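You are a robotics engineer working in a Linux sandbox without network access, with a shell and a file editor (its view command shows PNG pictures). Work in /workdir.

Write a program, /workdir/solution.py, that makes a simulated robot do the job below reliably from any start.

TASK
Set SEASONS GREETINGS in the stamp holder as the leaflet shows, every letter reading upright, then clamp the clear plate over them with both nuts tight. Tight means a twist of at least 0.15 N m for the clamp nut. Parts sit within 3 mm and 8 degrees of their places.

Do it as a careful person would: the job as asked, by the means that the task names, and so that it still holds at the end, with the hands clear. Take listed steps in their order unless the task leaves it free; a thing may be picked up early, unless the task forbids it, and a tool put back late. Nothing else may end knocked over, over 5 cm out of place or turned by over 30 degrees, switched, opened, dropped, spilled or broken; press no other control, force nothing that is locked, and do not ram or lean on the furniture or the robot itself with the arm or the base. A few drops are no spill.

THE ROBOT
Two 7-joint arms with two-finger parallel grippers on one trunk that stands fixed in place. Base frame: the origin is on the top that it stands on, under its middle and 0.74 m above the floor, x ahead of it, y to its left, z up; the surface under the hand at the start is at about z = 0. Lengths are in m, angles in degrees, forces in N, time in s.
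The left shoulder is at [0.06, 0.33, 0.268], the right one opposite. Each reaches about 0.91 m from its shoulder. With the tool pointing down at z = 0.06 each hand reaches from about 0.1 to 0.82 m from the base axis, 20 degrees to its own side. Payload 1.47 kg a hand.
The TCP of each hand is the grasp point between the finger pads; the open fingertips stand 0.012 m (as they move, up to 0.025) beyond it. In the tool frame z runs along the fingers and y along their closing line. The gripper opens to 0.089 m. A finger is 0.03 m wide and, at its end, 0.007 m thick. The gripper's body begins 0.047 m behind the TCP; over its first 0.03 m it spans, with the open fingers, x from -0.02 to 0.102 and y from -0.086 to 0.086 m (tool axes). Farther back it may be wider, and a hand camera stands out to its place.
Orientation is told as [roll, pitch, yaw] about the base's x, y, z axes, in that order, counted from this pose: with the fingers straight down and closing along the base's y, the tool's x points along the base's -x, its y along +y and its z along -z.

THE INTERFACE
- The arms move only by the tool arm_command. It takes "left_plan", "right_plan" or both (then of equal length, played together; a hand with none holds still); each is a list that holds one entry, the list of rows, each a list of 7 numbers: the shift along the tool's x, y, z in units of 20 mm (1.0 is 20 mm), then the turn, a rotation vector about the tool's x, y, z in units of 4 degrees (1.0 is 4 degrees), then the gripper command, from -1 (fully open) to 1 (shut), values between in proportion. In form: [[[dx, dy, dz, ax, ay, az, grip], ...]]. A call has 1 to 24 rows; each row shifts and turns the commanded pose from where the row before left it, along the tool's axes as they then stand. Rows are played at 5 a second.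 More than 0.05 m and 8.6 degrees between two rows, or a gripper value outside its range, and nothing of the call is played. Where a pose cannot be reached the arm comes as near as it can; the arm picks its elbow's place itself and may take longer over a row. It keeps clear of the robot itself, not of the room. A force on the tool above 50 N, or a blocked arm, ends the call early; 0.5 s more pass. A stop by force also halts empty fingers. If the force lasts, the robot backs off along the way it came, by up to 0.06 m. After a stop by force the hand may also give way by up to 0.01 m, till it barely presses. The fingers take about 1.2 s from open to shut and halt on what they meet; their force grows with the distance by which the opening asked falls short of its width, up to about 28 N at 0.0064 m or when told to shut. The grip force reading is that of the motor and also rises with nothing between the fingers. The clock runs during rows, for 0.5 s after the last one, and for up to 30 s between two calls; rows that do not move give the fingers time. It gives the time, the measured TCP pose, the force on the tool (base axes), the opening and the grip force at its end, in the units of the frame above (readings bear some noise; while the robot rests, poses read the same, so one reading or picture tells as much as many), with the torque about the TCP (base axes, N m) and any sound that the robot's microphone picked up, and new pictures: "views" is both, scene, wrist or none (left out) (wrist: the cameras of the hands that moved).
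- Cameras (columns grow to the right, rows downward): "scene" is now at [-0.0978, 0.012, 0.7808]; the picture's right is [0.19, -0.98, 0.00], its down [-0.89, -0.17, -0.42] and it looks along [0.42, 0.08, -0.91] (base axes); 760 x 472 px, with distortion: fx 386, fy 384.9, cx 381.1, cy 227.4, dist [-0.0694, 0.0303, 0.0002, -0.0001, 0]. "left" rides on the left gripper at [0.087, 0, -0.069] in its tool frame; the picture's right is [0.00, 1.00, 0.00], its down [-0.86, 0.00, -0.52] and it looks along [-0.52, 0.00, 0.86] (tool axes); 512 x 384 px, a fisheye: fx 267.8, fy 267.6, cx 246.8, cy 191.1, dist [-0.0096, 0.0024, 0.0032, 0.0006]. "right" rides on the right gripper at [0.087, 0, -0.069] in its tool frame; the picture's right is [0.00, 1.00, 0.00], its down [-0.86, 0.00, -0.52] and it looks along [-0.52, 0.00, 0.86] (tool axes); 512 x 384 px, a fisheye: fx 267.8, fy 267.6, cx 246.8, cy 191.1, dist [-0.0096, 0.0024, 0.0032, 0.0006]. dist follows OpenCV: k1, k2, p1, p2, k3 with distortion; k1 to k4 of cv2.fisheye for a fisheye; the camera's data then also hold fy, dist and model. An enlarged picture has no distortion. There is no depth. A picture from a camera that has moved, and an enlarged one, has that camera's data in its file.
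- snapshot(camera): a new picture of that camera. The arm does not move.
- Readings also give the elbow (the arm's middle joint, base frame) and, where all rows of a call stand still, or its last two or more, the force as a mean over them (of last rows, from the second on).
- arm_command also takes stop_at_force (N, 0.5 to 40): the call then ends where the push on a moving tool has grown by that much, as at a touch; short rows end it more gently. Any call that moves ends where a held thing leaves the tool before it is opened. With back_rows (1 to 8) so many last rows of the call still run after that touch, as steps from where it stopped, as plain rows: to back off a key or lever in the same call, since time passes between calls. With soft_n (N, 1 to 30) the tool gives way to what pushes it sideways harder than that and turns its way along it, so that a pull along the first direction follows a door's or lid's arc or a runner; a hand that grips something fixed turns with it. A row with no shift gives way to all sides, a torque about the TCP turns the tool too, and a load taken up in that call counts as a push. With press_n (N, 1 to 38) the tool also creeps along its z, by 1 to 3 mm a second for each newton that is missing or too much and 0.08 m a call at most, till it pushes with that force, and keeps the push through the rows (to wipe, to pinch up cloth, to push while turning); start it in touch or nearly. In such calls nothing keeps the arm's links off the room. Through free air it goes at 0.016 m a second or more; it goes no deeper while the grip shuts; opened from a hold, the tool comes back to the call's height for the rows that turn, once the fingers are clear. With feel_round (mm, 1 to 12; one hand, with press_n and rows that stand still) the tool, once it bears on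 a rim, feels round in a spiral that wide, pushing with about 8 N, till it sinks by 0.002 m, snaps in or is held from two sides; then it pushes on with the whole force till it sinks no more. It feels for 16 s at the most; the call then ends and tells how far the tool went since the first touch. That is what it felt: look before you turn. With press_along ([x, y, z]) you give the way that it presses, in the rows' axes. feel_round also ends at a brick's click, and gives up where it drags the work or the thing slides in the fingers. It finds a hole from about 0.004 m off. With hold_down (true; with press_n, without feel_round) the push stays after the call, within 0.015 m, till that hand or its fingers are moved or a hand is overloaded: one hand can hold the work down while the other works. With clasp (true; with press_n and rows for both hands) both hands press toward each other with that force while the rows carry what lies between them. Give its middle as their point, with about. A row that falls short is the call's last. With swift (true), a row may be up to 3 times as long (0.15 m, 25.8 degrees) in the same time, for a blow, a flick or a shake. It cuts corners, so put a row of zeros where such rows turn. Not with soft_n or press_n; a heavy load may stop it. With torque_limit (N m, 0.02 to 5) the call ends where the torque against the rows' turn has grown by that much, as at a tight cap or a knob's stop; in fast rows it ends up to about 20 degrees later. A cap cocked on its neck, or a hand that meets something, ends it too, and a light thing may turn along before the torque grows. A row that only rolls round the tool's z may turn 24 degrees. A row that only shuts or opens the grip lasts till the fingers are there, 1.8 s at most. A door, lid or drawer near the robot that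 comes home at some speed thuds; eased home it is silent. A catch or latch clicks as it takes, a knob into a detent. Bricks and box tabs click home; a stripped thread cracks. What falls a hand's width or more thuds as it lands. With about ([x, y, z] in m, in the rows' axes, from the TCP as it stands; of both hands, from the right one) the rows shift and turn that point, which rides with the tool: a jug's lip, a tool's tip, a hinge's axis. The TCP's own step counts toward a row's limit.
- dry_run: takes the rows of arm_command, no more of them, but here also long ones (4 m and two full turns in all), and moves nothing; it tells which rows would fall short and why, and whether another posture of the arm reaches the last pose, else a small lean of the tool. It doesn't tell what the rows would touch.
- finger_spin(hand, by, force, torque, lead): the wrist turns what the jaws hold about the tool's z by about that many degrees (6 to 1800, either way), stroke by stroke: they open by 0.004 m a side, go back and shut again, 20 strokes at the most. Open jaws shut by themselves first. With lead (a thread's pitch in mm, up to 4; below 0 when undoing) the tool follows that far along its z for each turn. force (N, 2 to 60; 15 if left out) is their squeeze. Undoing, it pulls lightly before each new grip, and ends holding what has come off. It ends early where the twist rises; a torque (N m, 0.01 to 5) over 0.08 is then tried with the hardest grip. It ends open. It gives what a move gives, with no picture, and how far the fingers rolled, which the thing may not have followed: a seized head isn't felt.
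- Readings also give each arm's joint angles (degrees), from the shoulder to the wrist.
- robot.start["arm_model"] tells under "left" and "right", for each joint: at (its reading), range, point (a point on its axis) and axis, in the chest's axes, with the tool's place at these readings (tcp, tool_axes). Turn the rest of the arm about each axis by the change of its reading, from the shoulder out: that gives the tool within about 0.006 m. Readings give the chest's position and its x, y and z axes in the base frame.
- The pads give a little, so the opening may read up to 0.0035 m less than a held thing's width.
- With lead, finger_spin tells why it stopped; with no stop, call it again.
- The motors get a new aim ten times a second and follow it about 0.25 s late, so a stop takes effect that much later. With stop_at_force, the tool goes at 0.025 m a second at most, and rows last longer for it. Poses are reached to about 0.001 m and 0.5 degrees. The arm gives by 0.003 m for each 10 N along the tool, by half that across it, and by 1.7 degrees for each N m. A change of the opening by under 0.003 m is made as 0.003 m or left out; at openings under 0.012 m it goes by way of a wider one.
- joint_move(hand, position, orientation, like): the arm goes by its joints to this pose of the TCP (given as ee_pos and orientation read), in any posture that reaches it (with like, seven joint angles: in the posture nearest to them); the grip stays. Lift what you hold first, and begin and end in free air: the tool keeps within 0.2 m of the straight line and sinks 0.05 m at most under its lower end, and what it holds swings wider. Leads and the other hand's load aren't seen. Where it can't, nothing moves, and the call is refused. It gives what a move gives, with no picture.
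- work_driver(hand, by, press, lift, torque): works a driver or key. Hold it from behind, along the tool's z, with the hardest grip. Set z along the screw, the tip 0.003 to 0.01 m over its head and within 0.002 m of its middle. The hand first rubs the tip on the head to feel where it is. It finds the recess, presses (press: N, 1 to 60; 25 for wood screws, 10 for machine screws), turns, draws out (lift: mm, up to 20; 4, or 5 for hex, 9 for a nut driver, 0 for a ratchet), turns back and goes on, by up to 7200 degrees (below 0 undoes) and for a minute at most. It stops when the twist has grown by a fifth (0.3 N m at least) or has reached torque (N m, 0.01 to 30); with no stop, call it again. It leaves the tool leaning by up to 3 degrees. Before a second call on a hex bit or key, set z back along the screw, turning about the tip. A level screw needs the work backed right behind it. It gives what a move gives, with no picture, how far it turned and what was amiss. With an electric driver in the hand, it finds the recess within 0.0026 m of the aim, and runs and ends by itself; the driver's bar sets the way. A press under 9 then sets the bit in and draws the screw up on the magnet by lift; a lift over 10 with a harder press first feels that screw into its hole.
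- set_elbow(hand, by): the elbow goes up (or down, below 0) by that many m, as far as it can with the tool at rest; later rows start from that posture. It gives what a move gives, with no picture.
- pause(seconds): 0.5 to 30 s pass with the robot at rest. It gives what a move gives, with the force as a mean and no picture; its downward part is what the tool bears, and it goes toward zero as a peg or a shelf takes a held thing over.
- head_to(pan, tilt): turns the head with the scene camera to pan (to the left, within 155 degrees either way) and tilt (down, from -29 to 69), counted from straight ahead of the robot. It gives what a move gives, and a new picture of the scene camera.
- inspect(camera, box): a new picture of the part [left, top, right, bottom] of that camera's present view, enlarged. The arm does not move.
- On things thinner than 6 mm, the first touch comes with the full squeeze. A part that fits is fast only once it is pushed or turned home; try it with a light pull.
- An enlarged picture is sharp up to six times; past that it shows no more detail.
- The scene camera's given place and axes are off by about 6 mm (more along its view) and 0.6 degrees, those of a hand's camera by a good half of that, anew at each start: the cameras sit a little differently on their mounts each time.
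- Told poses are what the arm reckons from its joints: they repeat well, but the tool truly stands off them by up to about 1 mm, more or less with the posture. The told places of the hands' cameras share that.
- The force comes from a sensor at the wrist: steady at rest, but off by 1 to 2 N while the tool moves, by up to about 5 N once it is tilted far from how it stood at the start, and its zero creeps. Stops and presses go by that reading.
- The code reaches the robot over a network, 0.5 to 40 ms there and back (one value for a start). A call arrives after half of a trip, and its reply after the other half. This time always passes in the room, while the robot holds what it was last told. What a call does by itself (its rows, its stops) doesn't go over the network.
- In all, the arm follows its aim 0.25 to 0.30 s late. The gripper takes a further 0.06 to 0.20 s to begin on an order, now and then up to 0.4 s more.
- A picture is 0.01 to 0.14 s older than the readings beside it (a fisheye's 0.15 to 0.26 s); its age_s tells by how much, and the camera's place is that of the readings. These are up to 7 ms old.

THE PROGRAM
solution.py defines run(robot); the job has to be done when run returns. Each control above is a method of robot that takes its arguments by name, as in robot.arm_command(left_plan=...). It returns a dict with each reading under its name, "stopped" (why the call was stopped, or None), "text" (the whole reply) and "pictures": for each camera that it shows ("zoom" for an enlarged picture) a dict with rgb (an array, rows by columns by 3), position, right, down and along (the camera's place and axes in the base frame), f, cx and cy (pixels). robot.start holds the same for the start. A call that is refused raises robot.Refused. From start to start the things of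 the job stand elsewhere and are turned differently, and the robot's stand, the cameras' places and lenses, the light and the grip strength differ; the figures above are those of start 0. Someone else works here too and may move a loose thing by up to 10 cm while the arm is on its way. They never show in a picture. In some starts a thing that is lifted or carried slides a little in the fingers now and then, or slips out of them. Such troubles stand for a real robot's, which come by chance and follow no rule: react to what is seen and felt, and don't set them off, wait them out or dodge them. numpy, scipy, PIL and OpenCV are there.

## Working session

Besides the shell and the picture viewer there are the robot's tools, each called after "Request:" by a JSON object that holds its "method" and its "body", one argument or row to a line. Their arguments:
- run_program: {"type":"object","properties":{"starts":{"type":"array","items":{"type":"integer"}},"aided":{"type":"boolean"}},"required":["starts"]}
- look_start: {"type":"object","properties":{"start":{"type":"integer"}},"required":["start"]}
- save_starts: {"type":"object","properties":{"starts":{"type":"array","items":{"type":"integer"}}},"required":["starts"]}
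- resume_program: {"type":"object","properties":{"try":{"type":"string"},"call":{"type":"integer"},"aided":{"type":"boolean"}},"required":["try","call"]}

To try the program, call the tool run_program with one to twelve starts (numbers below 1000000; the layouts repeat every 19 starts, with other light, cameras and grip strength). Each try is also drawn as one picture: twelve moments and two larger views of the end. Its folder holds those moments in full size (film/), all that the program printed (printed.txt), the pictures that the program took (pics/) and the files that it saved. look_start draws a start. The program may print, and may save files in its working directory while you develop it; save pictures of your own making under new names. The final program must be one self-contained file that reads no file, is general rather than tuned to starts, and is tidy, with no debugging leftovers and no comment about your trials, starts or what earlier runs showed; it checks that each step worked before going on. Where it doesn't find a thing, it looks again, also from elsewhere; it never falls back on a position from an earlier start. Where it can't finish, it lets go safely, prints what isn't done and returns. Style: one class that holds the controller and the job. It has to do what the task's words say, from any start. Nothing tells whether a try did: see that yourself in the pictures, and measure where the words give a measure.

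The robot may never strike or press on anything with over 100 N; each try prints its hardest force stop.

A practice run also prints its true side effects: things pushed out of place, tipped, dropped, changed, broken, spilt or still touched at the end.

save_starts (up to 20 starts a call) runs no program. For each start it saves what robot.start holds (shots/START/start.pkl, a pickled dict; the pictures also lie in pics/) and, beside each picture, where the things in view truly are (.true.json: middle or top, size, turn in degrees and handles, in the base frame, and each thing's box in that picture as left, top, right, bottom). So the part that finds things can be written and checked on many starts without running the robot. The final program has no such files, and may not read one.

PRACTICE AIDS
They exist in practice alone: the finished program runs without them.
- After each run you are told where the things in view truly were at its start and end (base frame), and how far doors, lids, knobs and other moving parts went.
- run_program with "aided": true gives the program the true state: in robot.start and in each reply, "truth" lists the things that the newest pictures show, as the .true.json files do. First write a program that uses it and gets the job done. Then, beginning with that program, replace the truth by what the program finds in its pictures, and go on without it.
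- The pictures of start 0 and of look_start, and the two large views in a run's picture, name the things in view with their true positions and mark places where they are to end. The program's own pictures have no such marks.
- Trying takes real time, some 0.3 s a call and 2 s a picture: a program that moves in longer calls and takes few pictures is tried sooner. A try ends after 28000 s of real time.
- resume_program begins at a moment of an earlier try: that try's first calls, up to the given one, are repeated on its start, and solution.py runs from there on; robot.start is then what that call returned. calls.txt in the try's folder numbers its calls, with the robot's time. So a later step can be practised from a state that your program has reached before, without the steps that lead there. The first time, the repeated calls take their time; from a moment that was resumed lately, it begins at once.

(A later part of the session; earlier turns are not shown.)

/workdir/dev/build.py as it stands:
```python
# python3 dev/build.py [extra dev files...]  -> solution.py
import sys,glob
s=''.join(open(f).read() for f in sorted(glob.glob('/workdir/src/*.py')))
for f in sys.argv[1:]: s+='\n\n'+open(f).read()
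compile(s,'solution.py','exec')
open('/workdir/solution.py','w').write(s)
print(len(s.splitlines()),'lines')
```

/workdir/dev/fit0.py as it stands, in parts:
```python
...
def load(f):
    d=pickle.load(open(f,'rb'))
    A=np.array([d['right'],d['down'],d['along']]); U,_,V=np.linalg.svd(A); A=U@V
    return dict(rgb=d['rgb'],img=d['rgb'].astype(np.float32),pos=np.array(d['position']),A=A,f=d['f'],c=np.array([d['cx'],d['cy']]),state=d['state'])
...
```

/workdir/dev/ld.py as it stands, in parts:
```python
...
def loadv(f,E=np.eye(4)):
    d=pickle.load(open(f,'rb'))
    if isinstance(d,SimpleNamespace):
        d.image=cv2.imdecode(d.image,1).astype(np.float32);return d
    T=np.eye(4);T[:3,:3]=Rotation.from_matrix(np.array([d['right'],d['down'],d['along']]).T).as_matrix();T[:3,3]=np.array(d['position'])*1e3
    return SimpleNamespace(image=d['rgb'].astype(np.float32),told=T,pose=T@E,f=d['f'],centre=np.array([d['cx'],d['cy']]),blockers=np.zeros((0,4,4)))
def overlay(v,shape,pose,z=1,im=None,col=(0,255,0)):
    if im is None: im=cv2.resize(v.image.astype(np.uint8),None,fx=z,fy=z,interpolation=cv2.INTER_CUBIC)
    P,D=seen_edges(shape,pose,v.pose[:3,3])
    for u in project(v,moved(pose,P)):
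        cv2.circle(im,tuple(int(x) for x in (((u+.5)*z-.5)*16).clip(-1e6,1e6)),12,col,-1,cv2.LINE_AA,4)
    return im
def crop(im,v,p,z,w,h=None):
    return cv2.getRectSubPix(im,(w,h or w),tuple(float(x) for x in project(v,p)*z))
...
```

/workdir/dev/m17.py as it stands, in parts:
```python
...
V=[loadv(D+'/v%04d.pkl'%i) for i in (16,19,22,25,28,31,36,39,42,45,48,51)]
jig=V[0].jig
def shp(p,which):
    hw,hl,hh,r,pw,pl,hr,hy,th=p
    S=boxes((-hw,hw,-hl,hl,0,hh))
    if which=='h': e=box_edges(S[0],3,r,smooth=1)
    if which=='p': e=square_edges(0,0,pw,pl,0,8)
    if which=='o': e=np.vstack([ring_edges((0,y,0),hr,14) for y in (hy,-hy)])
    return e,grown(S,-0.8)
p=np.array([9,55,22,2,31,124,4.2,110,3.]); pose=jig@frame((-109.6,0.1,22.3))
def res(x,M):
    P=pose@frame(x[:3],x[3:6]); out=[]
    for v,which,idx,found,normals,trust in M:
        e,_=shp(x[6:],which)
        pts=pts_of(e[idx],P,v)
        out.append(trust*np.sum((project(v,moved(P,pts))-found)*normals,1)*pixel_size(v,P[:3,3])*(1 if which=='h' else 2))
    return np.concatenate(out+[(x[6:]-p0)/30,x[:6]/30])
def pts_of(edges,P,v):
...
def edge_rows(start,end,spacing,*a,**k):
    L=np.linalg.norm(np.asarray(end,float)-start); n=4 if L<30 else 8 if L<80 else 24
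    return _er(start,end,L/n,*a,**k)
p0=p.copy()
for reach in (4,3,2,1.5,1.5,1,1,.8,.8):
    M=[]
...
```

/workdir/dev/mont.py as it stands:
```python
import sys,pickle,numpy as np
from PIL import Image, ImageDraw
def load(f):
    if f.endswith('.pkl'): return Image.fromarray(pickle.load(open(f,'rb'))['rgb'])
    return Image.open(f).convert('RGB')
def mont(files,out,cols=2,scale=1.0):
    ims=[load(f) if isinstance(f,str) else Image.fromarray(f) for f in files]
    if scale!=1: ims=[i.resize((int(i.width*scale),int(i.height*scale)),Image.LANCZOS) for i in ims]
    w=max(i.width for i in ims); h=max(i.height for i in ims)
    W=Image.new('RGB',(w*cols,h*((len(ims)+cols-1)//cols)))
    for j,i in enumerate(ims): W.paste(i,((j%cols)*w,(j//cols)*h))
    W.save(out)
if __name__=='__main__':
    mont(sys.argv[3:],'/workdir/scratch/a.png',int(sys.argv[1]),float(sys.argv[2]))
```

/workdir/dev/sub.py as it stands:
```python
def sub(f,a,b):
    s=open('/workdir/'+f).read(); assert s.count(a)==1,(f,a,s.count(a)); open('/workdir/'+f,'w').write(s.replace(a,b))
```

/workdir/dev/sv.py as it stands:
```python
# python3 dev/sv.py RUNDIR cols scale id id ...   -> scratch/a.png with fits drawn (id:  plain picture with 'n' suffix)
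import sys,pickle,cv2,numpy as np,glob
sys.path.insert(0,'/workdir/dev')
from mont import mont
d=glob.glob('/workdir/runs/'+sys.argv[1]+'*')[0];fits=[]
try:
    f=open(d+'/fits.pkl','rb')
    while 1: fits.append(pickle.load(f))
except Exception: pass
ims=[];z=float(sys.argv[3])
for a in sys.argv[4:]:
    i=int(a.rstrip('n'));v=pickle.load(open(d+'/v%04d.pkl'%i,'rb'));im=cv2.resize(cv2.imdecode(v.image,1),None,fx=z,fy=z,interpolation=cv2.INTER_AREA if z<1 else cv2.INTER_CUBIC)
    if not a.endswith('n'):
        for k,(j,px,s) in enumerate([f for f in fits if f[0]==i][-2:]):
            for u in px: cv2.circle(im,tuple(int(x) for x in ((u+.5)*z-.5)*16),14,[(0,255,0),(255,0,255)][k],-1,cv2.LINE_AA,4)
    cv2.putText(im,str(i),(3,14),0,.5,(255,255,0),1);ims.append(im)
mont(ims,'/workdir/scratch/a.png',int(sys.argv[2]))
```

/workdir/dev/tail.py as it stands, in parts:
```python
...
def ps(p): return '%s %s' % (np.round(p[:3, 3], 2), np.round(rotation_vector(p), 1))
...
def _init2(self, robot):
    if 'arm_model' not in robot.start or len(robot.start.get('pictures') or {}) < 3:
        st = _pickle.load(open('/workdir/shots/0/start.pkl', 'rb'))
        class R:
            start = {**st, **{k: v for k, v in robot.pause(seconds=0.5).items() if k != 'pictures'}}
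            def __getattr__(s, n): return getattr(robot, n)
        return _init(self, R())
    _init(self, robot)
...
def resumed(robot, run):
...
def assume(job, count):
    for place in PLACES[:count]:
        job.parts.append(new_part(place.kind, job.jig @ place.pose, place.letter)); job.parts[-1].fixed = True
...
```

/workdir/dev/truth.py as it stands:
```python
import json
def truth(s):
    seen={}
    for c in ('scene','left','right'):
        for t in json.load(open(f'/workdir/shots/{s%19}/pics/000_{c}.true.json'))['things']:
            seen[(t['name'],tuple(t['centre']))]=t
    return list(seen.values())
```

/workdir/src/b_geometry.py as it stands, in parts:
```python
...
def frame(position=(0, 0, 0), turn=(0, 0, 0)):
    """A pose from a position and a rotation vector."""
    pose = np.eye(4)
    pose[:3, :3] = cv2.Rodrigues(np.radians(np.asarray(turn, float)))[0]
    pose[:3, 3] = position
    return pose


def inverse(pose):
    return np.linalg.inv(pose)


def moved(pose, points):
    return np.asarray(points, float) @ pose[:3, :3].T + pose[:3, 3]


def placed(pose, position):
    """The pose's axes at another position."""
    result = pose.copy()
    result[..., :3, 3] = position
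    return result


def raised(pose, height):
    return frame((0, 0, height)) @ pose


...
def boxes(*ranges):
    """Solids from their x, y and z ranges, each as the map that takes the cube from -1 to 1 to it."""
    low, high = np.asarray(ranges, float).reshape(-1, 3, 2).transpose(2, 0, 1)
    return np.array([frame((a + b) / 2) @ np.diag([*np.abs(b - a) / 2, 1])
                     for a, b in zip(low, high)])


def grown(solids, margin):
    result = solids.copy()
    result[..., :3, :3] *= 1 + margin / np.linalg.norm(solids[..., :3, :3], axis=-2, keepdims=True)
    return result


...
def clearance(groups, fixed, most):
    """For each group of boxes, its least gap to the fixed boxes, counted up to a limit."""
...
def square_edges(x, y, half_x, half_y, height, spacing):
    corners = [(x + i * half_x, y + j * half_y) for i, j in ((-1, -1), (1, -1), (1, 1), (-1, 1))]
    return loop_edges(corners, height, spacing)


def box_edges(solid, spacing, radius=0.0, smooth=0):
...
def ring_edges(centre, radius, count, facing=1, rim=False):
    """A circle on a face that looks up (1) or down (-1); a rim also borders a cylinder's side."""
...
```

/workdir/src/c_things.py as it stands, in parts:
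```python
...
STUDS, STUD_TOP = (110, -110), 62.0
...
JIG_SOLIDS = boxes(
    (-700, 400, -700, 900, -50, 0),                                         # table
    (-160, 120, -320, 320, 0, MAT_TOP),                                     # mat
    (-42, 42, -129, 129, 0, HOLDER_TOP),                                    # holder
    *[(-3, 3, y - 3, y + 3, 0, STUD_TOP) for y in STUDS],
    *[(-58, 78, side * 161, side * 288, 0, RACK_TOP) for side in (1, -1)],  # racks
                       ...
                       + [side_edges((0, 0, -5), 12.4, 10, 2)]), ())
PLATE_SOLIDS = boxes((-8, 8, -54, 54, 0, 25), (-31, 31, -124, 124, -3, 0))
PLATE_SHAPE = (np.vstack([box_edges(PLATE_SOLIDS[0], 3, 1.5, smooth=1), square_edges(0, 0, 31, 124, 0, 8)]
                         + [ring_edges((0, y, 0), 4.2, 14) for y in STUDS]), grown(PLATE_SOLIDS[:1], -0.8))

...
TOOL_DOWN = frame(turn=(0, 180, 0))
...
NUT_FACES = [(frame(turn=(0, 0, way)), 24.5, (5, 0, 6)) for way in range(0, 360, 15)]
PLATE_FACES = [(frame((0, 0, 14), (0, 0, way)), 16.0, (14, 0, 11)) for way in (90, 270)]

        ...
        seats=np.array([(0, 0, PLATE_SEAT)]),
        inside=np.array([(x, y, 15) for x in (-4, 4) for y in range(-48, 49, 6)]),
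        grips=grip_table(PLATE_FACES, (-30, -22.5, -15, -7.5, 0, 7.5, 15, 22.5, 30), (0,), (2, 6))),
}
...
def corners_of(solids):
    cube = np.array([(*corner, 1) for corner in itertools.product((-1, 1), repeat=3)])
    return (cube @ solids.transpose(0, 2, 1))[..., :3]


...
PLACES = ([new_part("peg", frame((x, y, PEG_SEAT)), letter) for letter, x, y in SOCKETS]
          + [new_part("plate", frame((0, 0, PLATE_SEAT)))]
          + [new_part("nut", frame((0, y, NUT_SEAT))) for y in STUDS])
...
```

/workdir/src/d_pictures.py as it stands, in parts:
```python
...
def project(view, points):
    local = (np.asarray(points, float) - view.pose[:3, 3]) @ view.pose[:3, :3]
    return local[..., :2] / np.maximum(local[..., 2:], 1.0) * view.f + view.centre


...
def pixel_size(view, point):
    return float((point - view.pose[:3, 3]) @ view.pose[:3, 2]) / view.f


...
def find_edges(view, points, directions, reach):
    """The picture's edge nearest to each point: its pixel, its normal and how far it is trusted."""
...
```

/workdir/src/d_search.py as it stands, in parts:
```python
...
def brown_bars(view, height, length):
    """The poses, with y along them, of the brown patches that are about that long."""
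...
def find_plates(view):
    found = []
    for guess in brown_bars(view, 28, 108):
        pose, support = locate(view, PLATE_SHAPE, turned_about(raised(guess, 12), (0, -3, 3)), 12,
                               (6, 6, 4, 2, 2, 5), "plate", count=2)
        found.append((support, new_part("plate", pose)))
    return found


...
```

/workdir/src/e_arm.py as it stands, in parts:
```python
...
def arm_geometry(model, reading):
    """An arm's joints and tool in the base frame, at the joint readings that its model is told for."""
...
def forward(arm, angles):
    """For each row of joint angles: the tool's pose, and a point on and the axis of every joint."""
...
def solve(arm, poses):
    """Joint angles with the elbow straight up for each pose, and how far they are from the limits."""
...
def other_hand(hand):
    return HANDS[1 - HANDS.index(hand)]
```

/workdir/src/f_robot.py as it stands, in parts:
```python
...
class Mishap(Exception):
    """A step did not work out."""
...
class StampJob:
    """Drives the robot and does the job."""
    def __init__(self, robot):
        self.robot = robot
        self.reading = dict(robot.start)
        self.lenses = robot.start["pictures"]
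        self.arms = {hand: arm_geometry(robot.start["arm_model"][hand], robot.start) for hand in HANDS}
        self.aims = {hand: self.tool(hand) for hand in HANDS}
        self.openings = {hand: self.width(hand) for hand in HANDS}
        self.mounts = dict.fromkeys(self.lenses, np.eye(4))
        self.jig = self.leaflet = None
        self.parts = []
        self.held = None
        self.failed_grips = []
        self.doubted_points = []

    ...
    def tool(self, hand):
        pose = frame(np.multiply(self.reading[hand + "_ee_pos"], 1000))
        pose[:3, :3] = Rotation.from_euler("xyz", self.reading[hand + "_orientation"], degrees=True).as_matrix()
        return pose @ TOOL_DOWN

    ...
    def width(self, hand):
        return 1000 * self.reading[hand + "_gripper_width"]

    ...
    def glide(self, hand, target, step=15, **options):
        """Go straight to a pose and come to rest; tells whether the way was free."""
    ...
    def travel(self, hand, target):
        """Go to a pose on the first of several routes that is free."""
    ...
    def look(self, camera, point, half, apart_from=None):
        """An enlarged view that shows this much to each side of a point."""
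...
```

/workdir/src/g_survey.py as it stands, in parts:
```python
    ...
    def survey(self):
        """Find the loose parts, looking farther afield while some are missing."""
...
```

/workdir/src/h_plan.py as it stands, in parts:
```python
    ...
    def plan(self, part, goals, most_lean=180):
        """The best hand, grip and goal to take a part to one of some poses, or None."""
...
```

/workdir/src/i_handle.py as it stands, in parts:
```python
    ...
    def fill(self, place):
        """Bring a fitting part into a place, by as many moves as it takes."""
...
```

View /workdir/scratch/a.png

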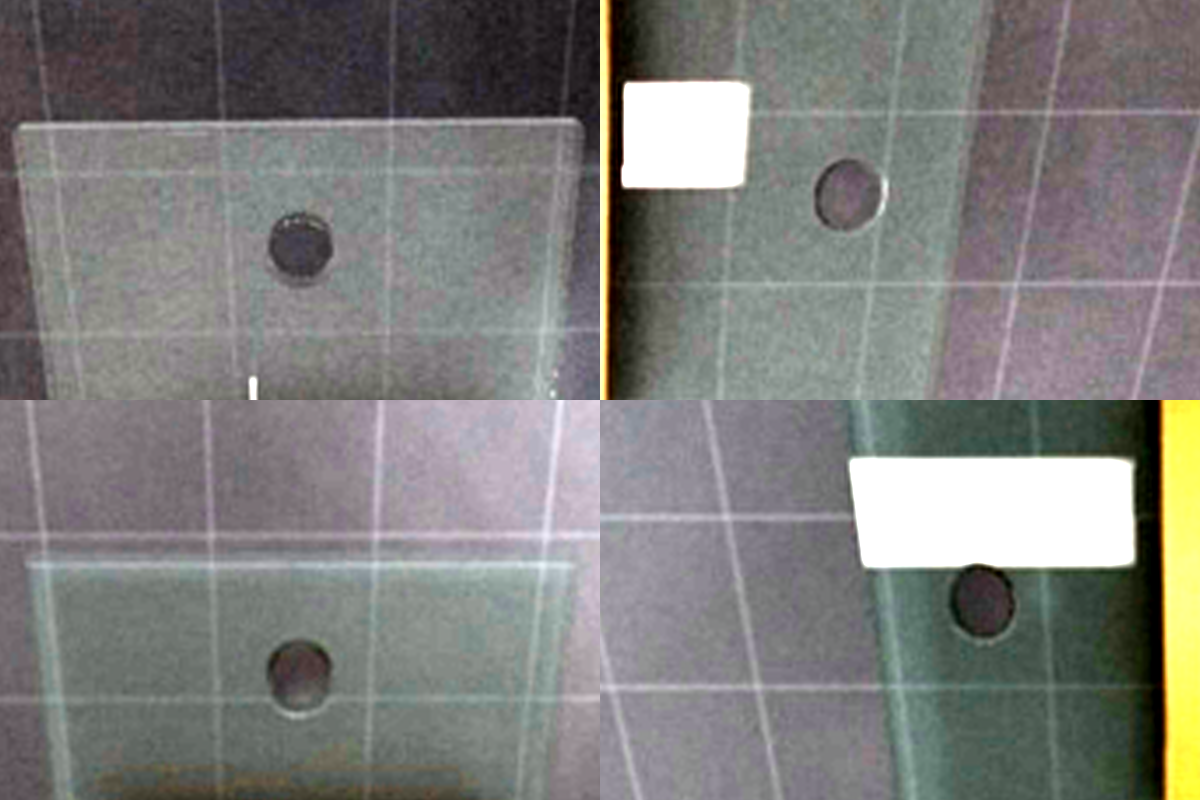

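```bash
cd /workdir; python3 - <<'E'
s=open('dev/m17.py').read()
s=s[:s.index('ims=[]')]
s=s.replace("p=np.array([9,55,22,2,31,124,4.2,110,3.]); pose=jig@frame((-109.6,0.1,22.3))","p=np.array([9,55,22,2.5,31,124,4.,110,0.]); pose=jig@frame((-109.1,-4,21.5))")
s=s.replace("(x[6:]-p0)/30","(x[6:]-p0)/np.array([3,3,3,.1,3,3,3,3,3])").replace("S=boxes((-hw,hw,-hl,hl,0,hh))","S=boxes((-hw,hw,-hl,hl,th,hh))").replace("(4,3,2,1.5,1.5,1,1,.8,.8)","(2,1.5,1.5,1,1,1,.8,.8,.8)").replace("np.linalg.norm(np.asarray(end,float)-start); n=4 if L<30","np.linalg.norm(np.asarray(end,float)-start); n=4 if L<40")
s+='''
ims=[]
for i,pt in ((5,(0,-55,10)),(3,(0,-55,10)),(11,(0,55,10)),(9,(0,55,10)),(2,(0,-55,10)),(11,(0,-55,10))):
    v=V[i];ims.append(crop(overlay(v,sh,pose,5),v,moved(pose,pt),5,600,500))
mont(ims,'/workdir/scratch/a.png',3)
'''
open('dev/m17.py','w').write(s)
E
python3 dev/m17.py
```

```text
2 [  8.75  54.8   22.35   2.52  30.78 124.25   3.91 110.02   0.77] [-109.11   -4.19   21.59] [ 0.05 -0.03 -0.01] 0.32406008183518176
1.5 [  8.76  54.8   22.33   2.52  30.69 124.27   3.85 110.06   0.76] [-109.09   -4.21   21.58] [ 0.06 -0.08  0.  ] 0.29823029135826473
1.5 [  8.76  54.8   22.33   2.52  30.65 124.27   3.82 110.1    0.77] [-109.09   -4.21   21.58] [ 0.07 -0.1   0.02] 0.2981688934636093
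1 [  8.77  54.77  22.33   2.51  30.62 124.26   3.78 110.14   0.73] [-109.09   -4.2    21.57] [ 0.08 -0.12  0.03] 0.277031989379552
1 [  8.78  54.8   22.22   2.51  30.61 124.26   3.76 110.16   0.77] [-109.08   -4.2    21.59] [ 0.08 -0.14  0.03] 0.2826515100320075
1 [  8.79  54.83  22.05   2.51  30.6  124.26   3.75 110.17   0.8 ] [-109.08   -4.2    21.6 ] [ 0.08 -0.15  0.03] 0.27845957046340564
0.8 [  8.8   54.82  22.02   2.51  30.59 124.26   3.73 110.18   0.77] [-109.08   -4.2    21.6 ] [ 0.08 -0.18  0.03] 0.26866008981652856
0.8 [  8.8   54.84  21.92   2.51  30.58 124.26   3.73 110.18   0.8 ] [-109.08   -4.2    21.6 ] [ 0.08 -0.19  0.03] 0.2684837640215963
0.8 [  8.8   54.85  21.89   2.51  30.58 124.26   3.73 110.18   0.81] [-109.08   -4.2    21.6 ] [ 0.08 -0.19  0.03] 0.2696089734194826
0 0.72 [ 0.29 -0.17  0.39] [-0.07  0.46  0.08]
1 0.82 [-0.25  0.24 -0.02] [-0.12 -0.73  0.04]
2 0.74 [-0.08  0.33  0.35] [-0.12 -0.06  0.05]
3 0.65 [0.16 0.03 1.18] [0.35 0.66 0.12]
4 0.72 [-0.12  0.2  -1.99] [-1.18 -0.52  0.02]
5 0.79 [ 0.18 -0.13  0.48] [ 0.06 -0.51  0.1 ]
6 0.66 [-0.03 -0.34  0.02] [ 0.14  0.06 -0.05]
7 0.82 [0.2  0.43 0.11] [-0.06  0.07 -0.08]
8 0.71 [ 0.03 -0.07  0.31] [-0.09 -0.17 -0.01]
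9 0.55 [ 0.35 -0.62  0.67] [-0.93 -0.97  0.13]
10 0.49 [ 0.7   0.17 -2.43] [ 1.49 -1.13  0.45]
11 0.84 [-0.28 -0.12  0.08] [-0.26  0.38 -0.13]
```

View /workdir/scratch/a.png

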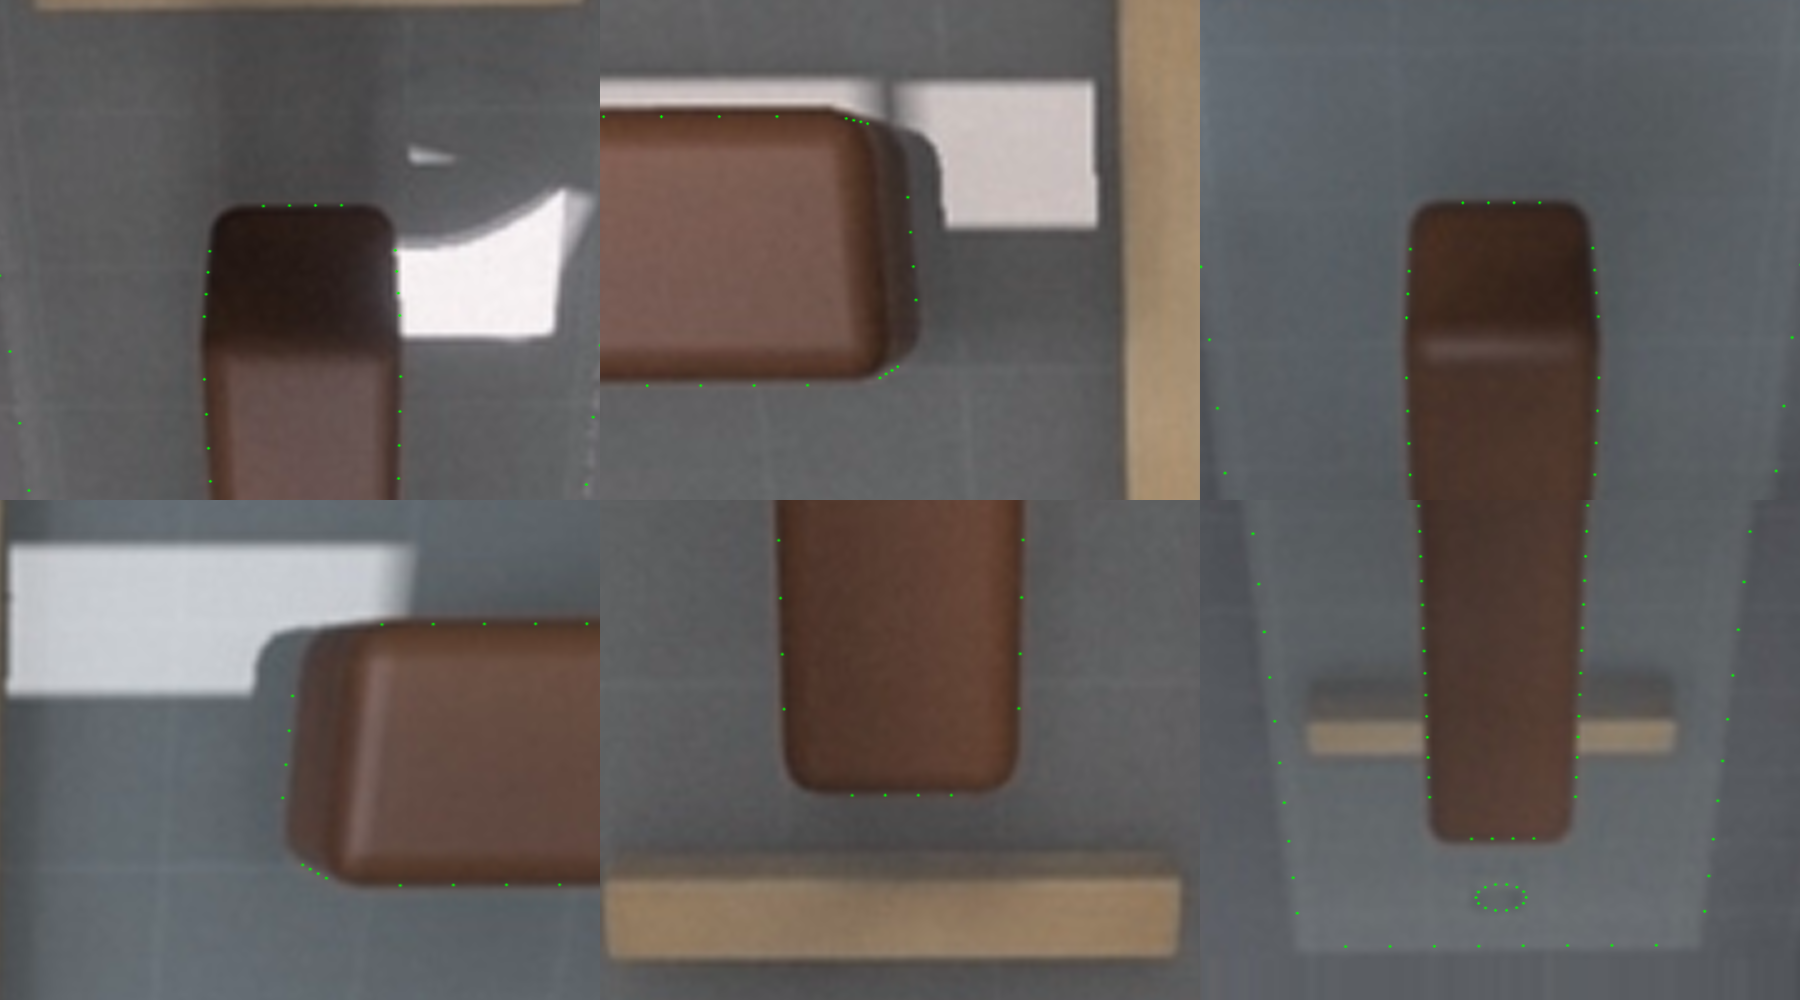

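```bash
cd /workdir; cat > dev/m18.py <<'E'
exec(open('/workdir/dev/ld.py').read())
D=glob.glob('/workdir/runs/019*')[0]
ims=[]
for ids,pt in (((55,58,61),(133,-22,7)),((65,68,71),(119,-155,7))):
    V=[loadv(D+'/v%04d.pkl'%i) for i in ids]
    pose=frame(pt)
    for rad,nm,rim in ((11.8,'rim',True),(3.3,'hole',False)):
        x=np.array([*pt[:2],13.,rad])
        for reach in (2.5,2,1.5,1,.8,.6,.5):
            M=[]
            for v in V:
                e=ring_edges(x[:3],x[3],36);M.append((v,*find_edges(v,e[:,:3],e[:,3:6],reach)))
            f=lambda x:np.concatenate([t*np.sum((project(v,ring_edges(x[:3],x[3],36)[:,:3])-fo)*n,1)*pixel_size(v,x[:3]) for v,fo,n,t in M])
            r=least_squares(f,x,loss='cauchy',f_scale=reach/3);x=r.x
        print(nm,x,np.median(np.abs(r.fun)))
    for v in V:
        sh=(np.vstack([ring_edges((0,0,0),11.8,36),ring_edges((0,0,0),3.3,14),ring_edges((0,0,-x[2]),12.2,36)]),())
        ims.append(crop(overlay(v,sh,frame(x[:3]),2),v,x[:3],2,560,560))
mont(ims,'/workdir/scratch/a.png',3)
E
python3 dev/m18.py
```

```text
rim [132.19 -22.34  13.01  11.8 ] 0.05240875043782496
hole [132.26 -22.36  13.05   3.34] 0.04594703715214751
rim [ 119.42 -155.8    13.47   11.76] 0.09789007510905745
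hole [ 119.38 -155.87   13.32    3.32] 0.07010450440880231
```

View /workdir/scratch/a.png

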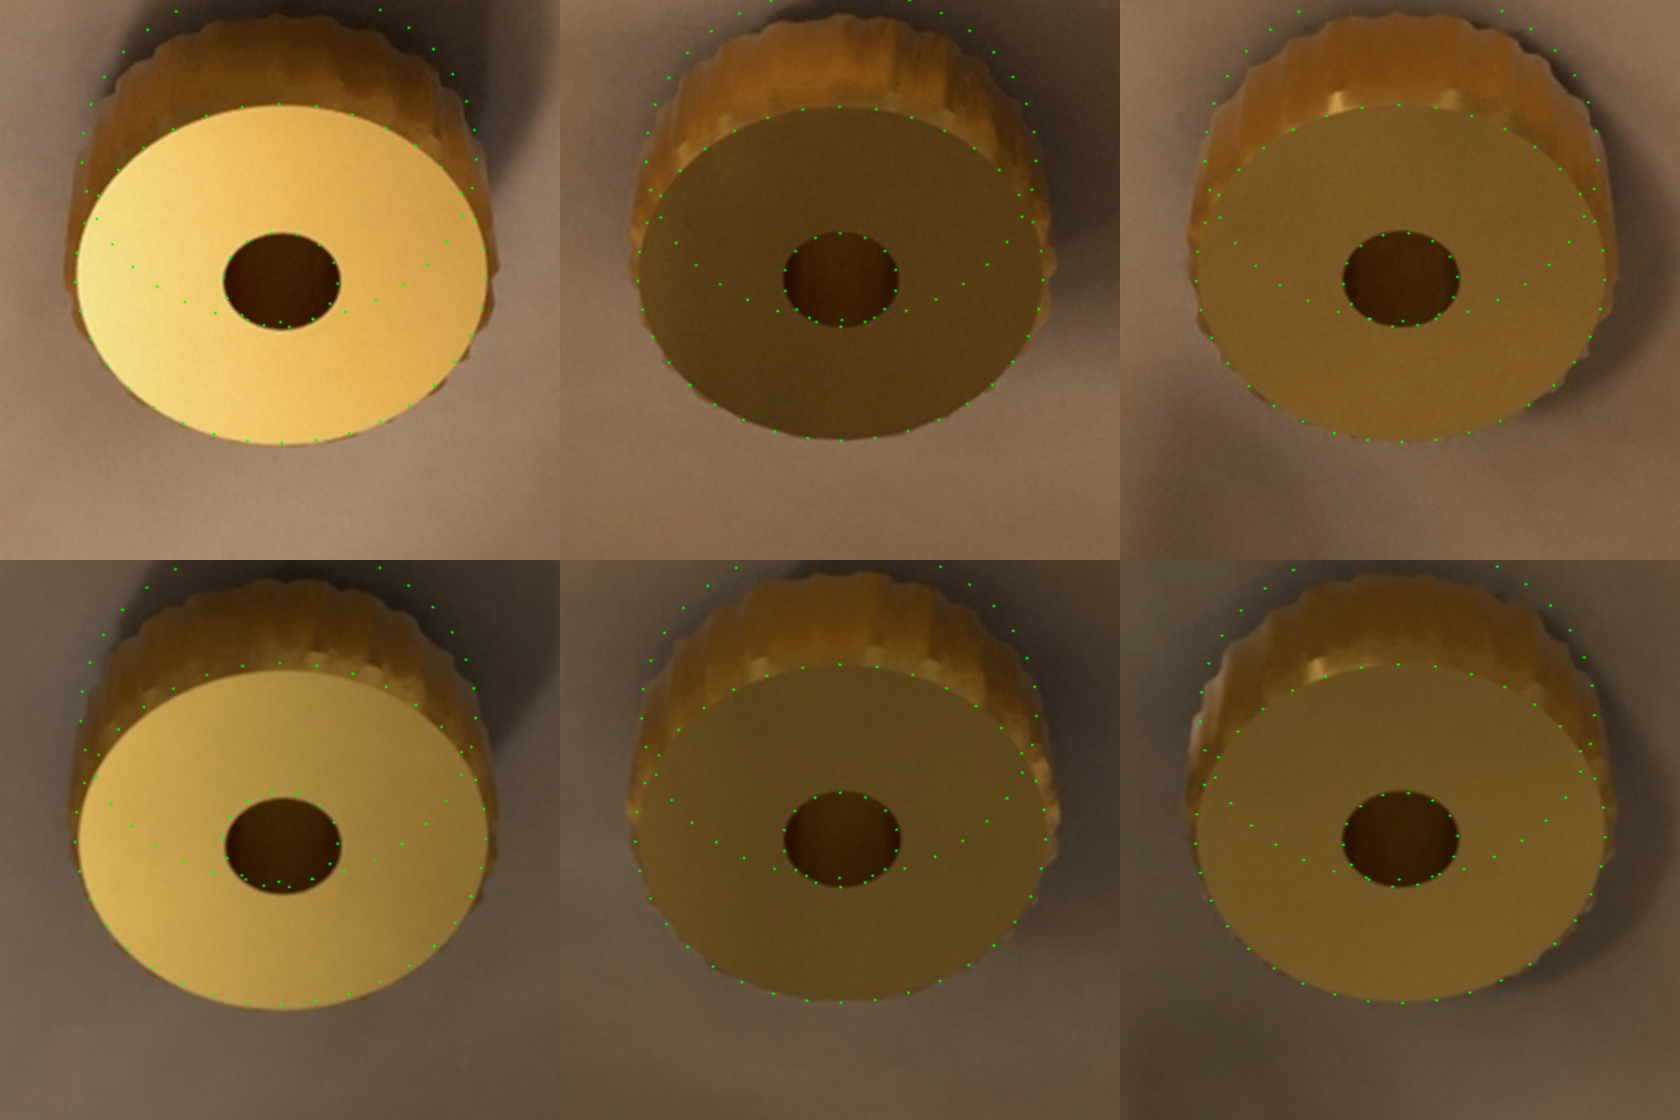

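```bash
cd /workdir; python3 - <<'E'
exec(open('dev/sub.py').read())
f='src/c_things.py'
sub(f,"""PLATE_SOLIDS = boxes((-8, 8, -54, 54, 0, 25), (-31, 31, -124, 124, -3, 0))
PLATE_SHAPE = (np.vstack([box_edges(PLATE_SOLIDS[0], 3, 1.5, smooth=1), square_edges(0, 0, 31, 124, 0, 8)]
                         + [ring_edges((0, y, 0), 4.2, 14) for y in STUDS]), grown(PLATE_SOLIDS[:1], -0.8))""",
"""PLATE_SOLIDS = boxes((-8.85, 8.85, -54.9, 54.9, 0.2, 21.6), (-31, 31, -124, 124, -3, 0))
PLATE_SHAPE = (np.vstack([box_edges(PLATE_SOLIDS[0], 3, 2.5, smooth=1), square_edges(0, 0, 30.7, 124.2, -0.5, 8)]
                         + [ring_edges((0, y, -0.5), 3.8, 24) for y in STUDS]), grown(PLATE_SOLIDS[:1], -1.2))""")
sub(f,"""PLATE_FACES = [(frame((0, 0, 14), (0, 0, way)), 16.0, (14, 0, 11)) for way in (90, 270)]""","""PLATE_FACES = [(frame((0, 0, 11), (0, 0, way)), 18.0, (14, 0, 10)) for way in (90, 270)]""")
sub(f,"(0,), (2, 6))),","(0,), (0, 3, 6))),")
sub(f,"(x, y, 15) for x in (-4, 4)","(x, y, 12) for x in (-4, 4)")
sub('src/d_search.py',"brown_bars(view, 28, 108)","brown_bars(view, 28, 110)")
E
cat > dev/x4.py <<'E'
def run(robot):
    job = resumed(robot, '013'); assume(job, 16)
    try:
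        job.survey()
        job.fill(PLACES[16])
        StampJob.put = put_nut
        job.fill(PLACES[17])
    except Mishap as e: print(e)
def put_nut(self, plan):
    hand, part = plan.hand, plan.part
    self.glide(hand, raised(self.tool(hand), 30))
    self.look(hand, self.tool(hand)[:3, 3], 45)
    p = np.array([250, 0, 230.])
    self.reach(hand, placed(self.tool(hand), p))
    other = other_hand(hand); s = 1 if other == 'left' else -1
    nut = (self.tool(hand) @ inverse(self.held.grip))[:3, 3]; print('nut', nut, self.width(hand))
    for lean in (45, 60, 75):
        cam = frame(nut) @ frame(turn=(-s * lean, 0, 0)) @ frame(turn=(0, 0, -s * 90 + 180)) @ TOOL_DOWN @ frame(turn=(0, -31, 0)) @ frame((0,0,-230)) @ frame(turn=(0, 31, 0)) @ frame((-87, 0, 69))
        try: self.travel(other, cam); self.glide(other, cam); self.look(other, nut, 30); print(ps(cam))
        except Mishap as e: print(e)
    raise Mishap('stop')
E
python3 dev/build.py dev/tail.py dev/x4.py
```

```text
1516 lines
```

Request:
{"method": "resume_program", "body": {
  "try": "013_start0",
  "call": 301
}}

```text
start 0: the program ran to its end; ended at 435 s after 23 calls; force stops 0; side effects: gs plate is still touched; picture: runs/020_start0/film.png
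truly, at the start (base frame, m): peg letter s middle [0.399, 0.128, 0.028], turned -3.0 degrees; peg letter e middle [0.293, 0.307, 0.028], turned 160.0 degrees; peg letter a middle [0.233, -0.286, 0.028], turned 174.0 degrees; peg letter s middle [0.405, 0.187, 0.032], turned -90.0 degrees; peg letter o middle [0.306, -0.309, 0.028], turned 4.0 degrees; peg letter n middle [0.442, -0.265, 0.028], turned 29.0 degrees; peg letter s middle [0.445, -0.21, 0.028], turned -90.0 degrees; peg letter g middle [0.231, 0.303, 0.028], turned -90.0 degrees; peg letter r middle [0.423, -0.043, 0.028], turned 175.0 degrees; peg letter e middle [0.374, -0.301, 0.028], turned -45.0 degrees; peg letter e middle [0.371, 0.329, 0.028], turned -65.0 degrees; peg letter t middle [0.405, 0.235, 0.032], turned -180.0 degrees; peg letter i middle [0.259, -0.03, 0.028], turned -91.0 degrees; peg letter n middle [0.441, 0.272, 0.028], turned 37.0 degrees; peg letter g middle [0.254, -0.151, 0.028], turned -65.0 degrees; peg letter s middle [0.28, -0.101, 0.028], turned -173.0 degrees
truly, at the end (base frame, m): peg letter s middle [0.386, -0.003, 0.033], turned -90.0 degrees; peg letter e middle [0.385, 0.038, 0.033], turned -90.0 degrees; peg letter a middle [0.386, 0.018, 0.033], turned -90.0 degrees; peg letter s middle [0.345, -0.083, 0.038], turned -90.0 degrees; peg letter o middle [0.386, -0.022, 0.033], turned 90.0 degrees; peg letter n middle [0.387, -0.042, 0.033], turned 90.0 degrees; peg letter s middle [0.385, 0.058, 0.033], turned -90.0 degrees; peg letter g middle [0.345, -0.063, 0.038], turned -90.0 degrees; peg letter r middle [0.344, 0.057, 0.038], turned -90.0 degrees; peg letter e middle [0.345, 0.017, 0.038], turned -90.0 degrees; peg letter e middle [0.345, 0.037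, 0.038], turned -90.0 degrees; peg letter t middle [0.345, -0.003, 0.038], turned -90.0 degrees; peg letter i middle [0.345, -0.023, 0.038], turned -90.0 degrees; peg letter n middle [0.345, -0.043, 0.038], turned -90.0 degrees; peg letter g middle [0.344, 0.077, 0.038], turned -90.0 degrees; peg letter s middle [0.386, -0.063, 0.033], turned -90.0 degrees
the holder can't be made out
```

```bash
cd /workdir; cat runs/020*/log.txt | cut -c1-420
```

```text
 418.4     4 c2   travel left [300. 380. 440.] [-11. -39.  -0. 115.  -0. 104. -11.]
 418.4    13 c11 survey plate(148,191,8) nut(132,-21,6) nut(119,-155,6)
 418.4    13 c11 plan plate ('right', None, [148.0, 191.0, 8.0], 'tilt 28/30', [5.5, -0.0, 31.0], 'FINAL')
 424.4    17 c13   travel right [177. 182.  77.] [ 66.  25.   2. 112.  36.  51.  58.]
 425.4    17 c14   glide right err [ 0.   0.1 -0.1] [-0.  -0.2  0.2] z 77.3 F [-0.1, -0.2, 0.3] w 28.9 
 425.4    20 c15     locate v15 sup 0.88 [146.01 187.74  13.39] [-2.5 -2.6 74.3]
 425.4    20 c15 measure plate None [146.01 187.74  13.39] [-2.5 -2.6 74.3] tilt 3 
 425.4    20 c15 plan plate ('right', None, [146.0, 188.0, 13.0], 'tilt 27/30', [5.5, -0.0, 31.0], 'FINAL')
 426.7    21 c16   glide right err [-0.4  0.4  0.1] [ 0.1  0.4 -0.2] z 63.3 F [0.1, -0.3, 0.1] w 28.9 
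 428.7    22 c17   glide right err [-0.4  0.3 -0.3] [ 0.1 -0.  -0.1] z 43.3 F [-0.1, -0.2, 0.7] w 28.9 
 431.4    25 c19   glide right err [0.3 0.4 0.1] [-0.1 -0.1  0. ] z 88.4 F [0.0, 0.0, -1.0] w 18.1 
 433.9    31 c20   travel right [340.  21. 118.] [ 56.  24.   3. 104. -16.  80. -24.]
 434.9    32 c21   glide right err [ 0.  -0.3  0.1] [-0.1  0.2 -0.1] z 118.5 F [-0.2, 0.2, -0.7] w 18.1 
 434.9    34 c22     fit v22 sup 0.24 [340.08   9.99  89.09] [  1.1  -0.  180. ]
 434.9    34 c22     locate v22 sup 0.49 [339.38   6.68  82.75] [  0.9   1.4 179.2]
 434.9    34 c22     locate v22 sup 0.47 [339.43  10.08  82.84] [  0.7   1.7 179.2]
 434.9    34 c22     fit v22 sup 0.02 [340.34  10.3    0.06] [-0.   0.  -0.2]
 434.9    34 c22 MISHAP in sight_held the holder can't be made out
```

View /workdir/runs/020_start0/film.png

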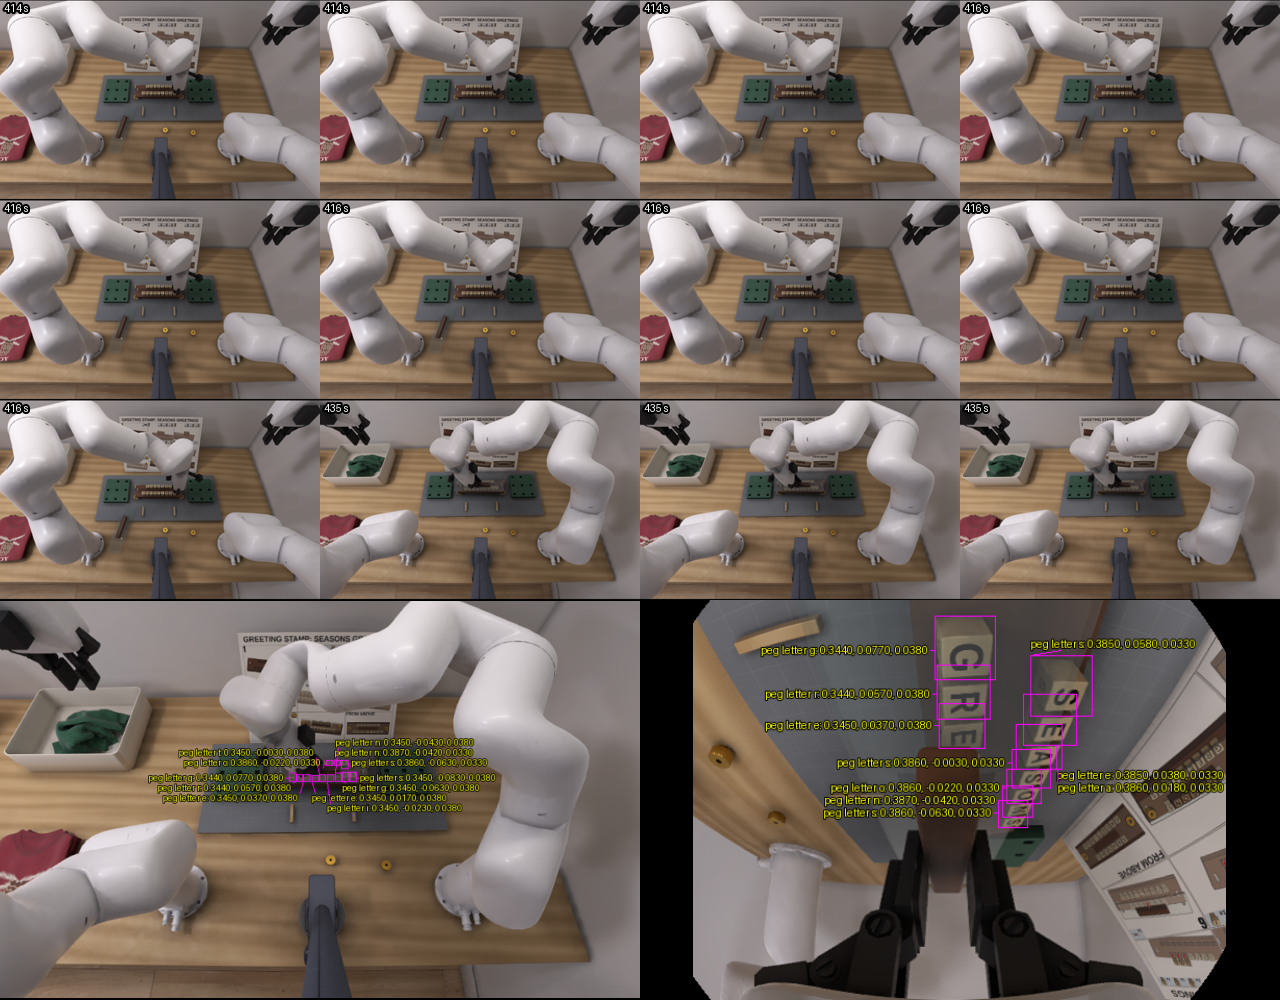

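```bash
cd /workdir; tail -14 runs/020*/calls.txt; ls runs/020*/film; python3 dev/sv.py 020 2 1.4 15 22
```

```text
311 418.5 s inspect
312 418.5 s inspect
313 418.6 s inspect
314 422.1 s arm_command
315 424.4 s joint_move
316 425.4 s arm_command
317 425.4 s inspect
318 426.7 s arm_command
319 428.7 s arm_command
320 430.1 s arm_command
321 431.4 s arm_command
322 433.9 s joint_move
323 434.9 s arm_command
324 434.9 s inspect
00_414s.png
01_414s.png
02_414s.png
03_416s.png
04_416s.png
05_416s.png
06_416s.png
07_416s.png
08_416s.png
09_435s.png
10_435s.png
11_435s.png
```

View /workdir/scratch/a.png

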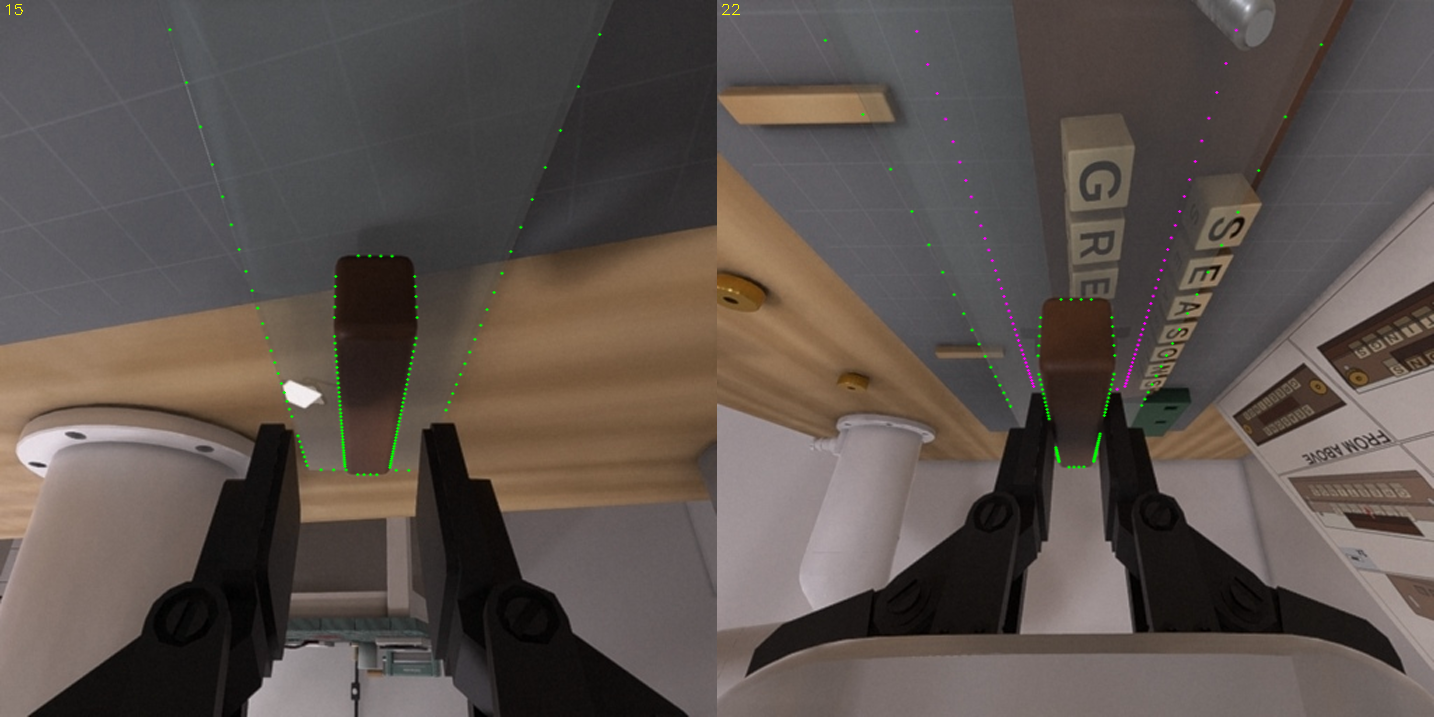

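```bash
cd /workdir; cat > dev/m19.py <<'E'
exec(open('/workdir/dev/ld.py').read())
D=glob.glob('/workdir/runs/019*')[0]
ims=[]
for i,y in ((19,110),(19,-110),(39,110),(39,-110),(28,-110),(48,110)):
    v=loadv(D+'/v%04d.pkl'%i);im=cv2.resize(v.image.astype(np.uint8),None,fx=6,fy=6,interpolation=cv2.INTER_CUBIC)
    for z in (32,52,62,66,70,74):
        u=project(v,moved(v.jig,(0,y,z)))*6+2.5;cv2.circle(im,tuple(map(int,u)),3,(0,255,0),-1);cv2.putText(im,str(z),(int(u[0])+25,int(u[1])),0,.6,(0,255,0),1)
    ims.append(crop(im,v,moved(v.jig,(0,y,55)),6,480,480))
mont(ims,'/workdir/scratch/a.png',3)
st=pickle.load(open('/workdir/shots/0/start.pkl','rb'));arm=arm_geometry(st['arm_model']['right'],st)
D=glob.glob('/workdir/runs/020*')[0]
a=loadv(D+'/v0015.pkl');b=loadv(D+'/v0022.pkl')
plate=frame((146.01,187.74,13.39),(-2.5,-2.6,74.3))
t0=placed(a.tool,moved(a.tool,(0,0,0)));t0=raised(t0@frame((0,0,39)),45);print(t0[:3,3])
grip=inverse(raised(plate,45))@t0
q,_=solve(arm,np.array([t0,b.tool]));print(q)
path=np.linspace(q[0],q[1],15);T=forward(arm,path)[0]
for t in T:
    S=t@inverse(grip)@PLATE_SOLIDS;c=corners_of(S[1:])[0]
    print(t[:3,3],'low %.1f'%c[:,2].min(),clearance(S[None],a.jig@JIG_SOLIDS,40))
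E
python3 dev/m19.py
```

```text
[159.94 187.35  87.84]
[[ 69.5   23.37   0.   112.74  36.45  51.89  59.53]
 [ 58.9   23.6    0.   104.15 -14.91  79.21 -24.46]]
[159.94 187.35  87.84] low 47.9 [35.61]
[167.79 177.87  87.22] low 42.4 [37.38]
[176.53 167.85  86.71] low 37.3 [35.25]
[186.14 157.31  86.39] low 33.0 [33.]
[196.63 146.32  86.34] low 29.7 [29.75]
[207.96 134.91  86.65] low 27.8 [27.76]
[220.1  123.12  87.41] low 27.2 [27.24]
[233.02 111.    88.68] low 28.3 [23.42]
[246.65  98.59  90.56] low 31.2 [15.7]
[260.96  85.92  93.13] low 35.8 [13.98]
[275.85  73.05  96.44] low 41.7 [14.02]
[291.27  60.01 100.58] low 49.3 [16.8]
[307.13  46.85 105.6 ] low 58.9 [20.02]
[323.34  33.59 111.56] low 70.5 [9.58]
[339.8  20.3 118.5] low 84.1 [22.47]
```

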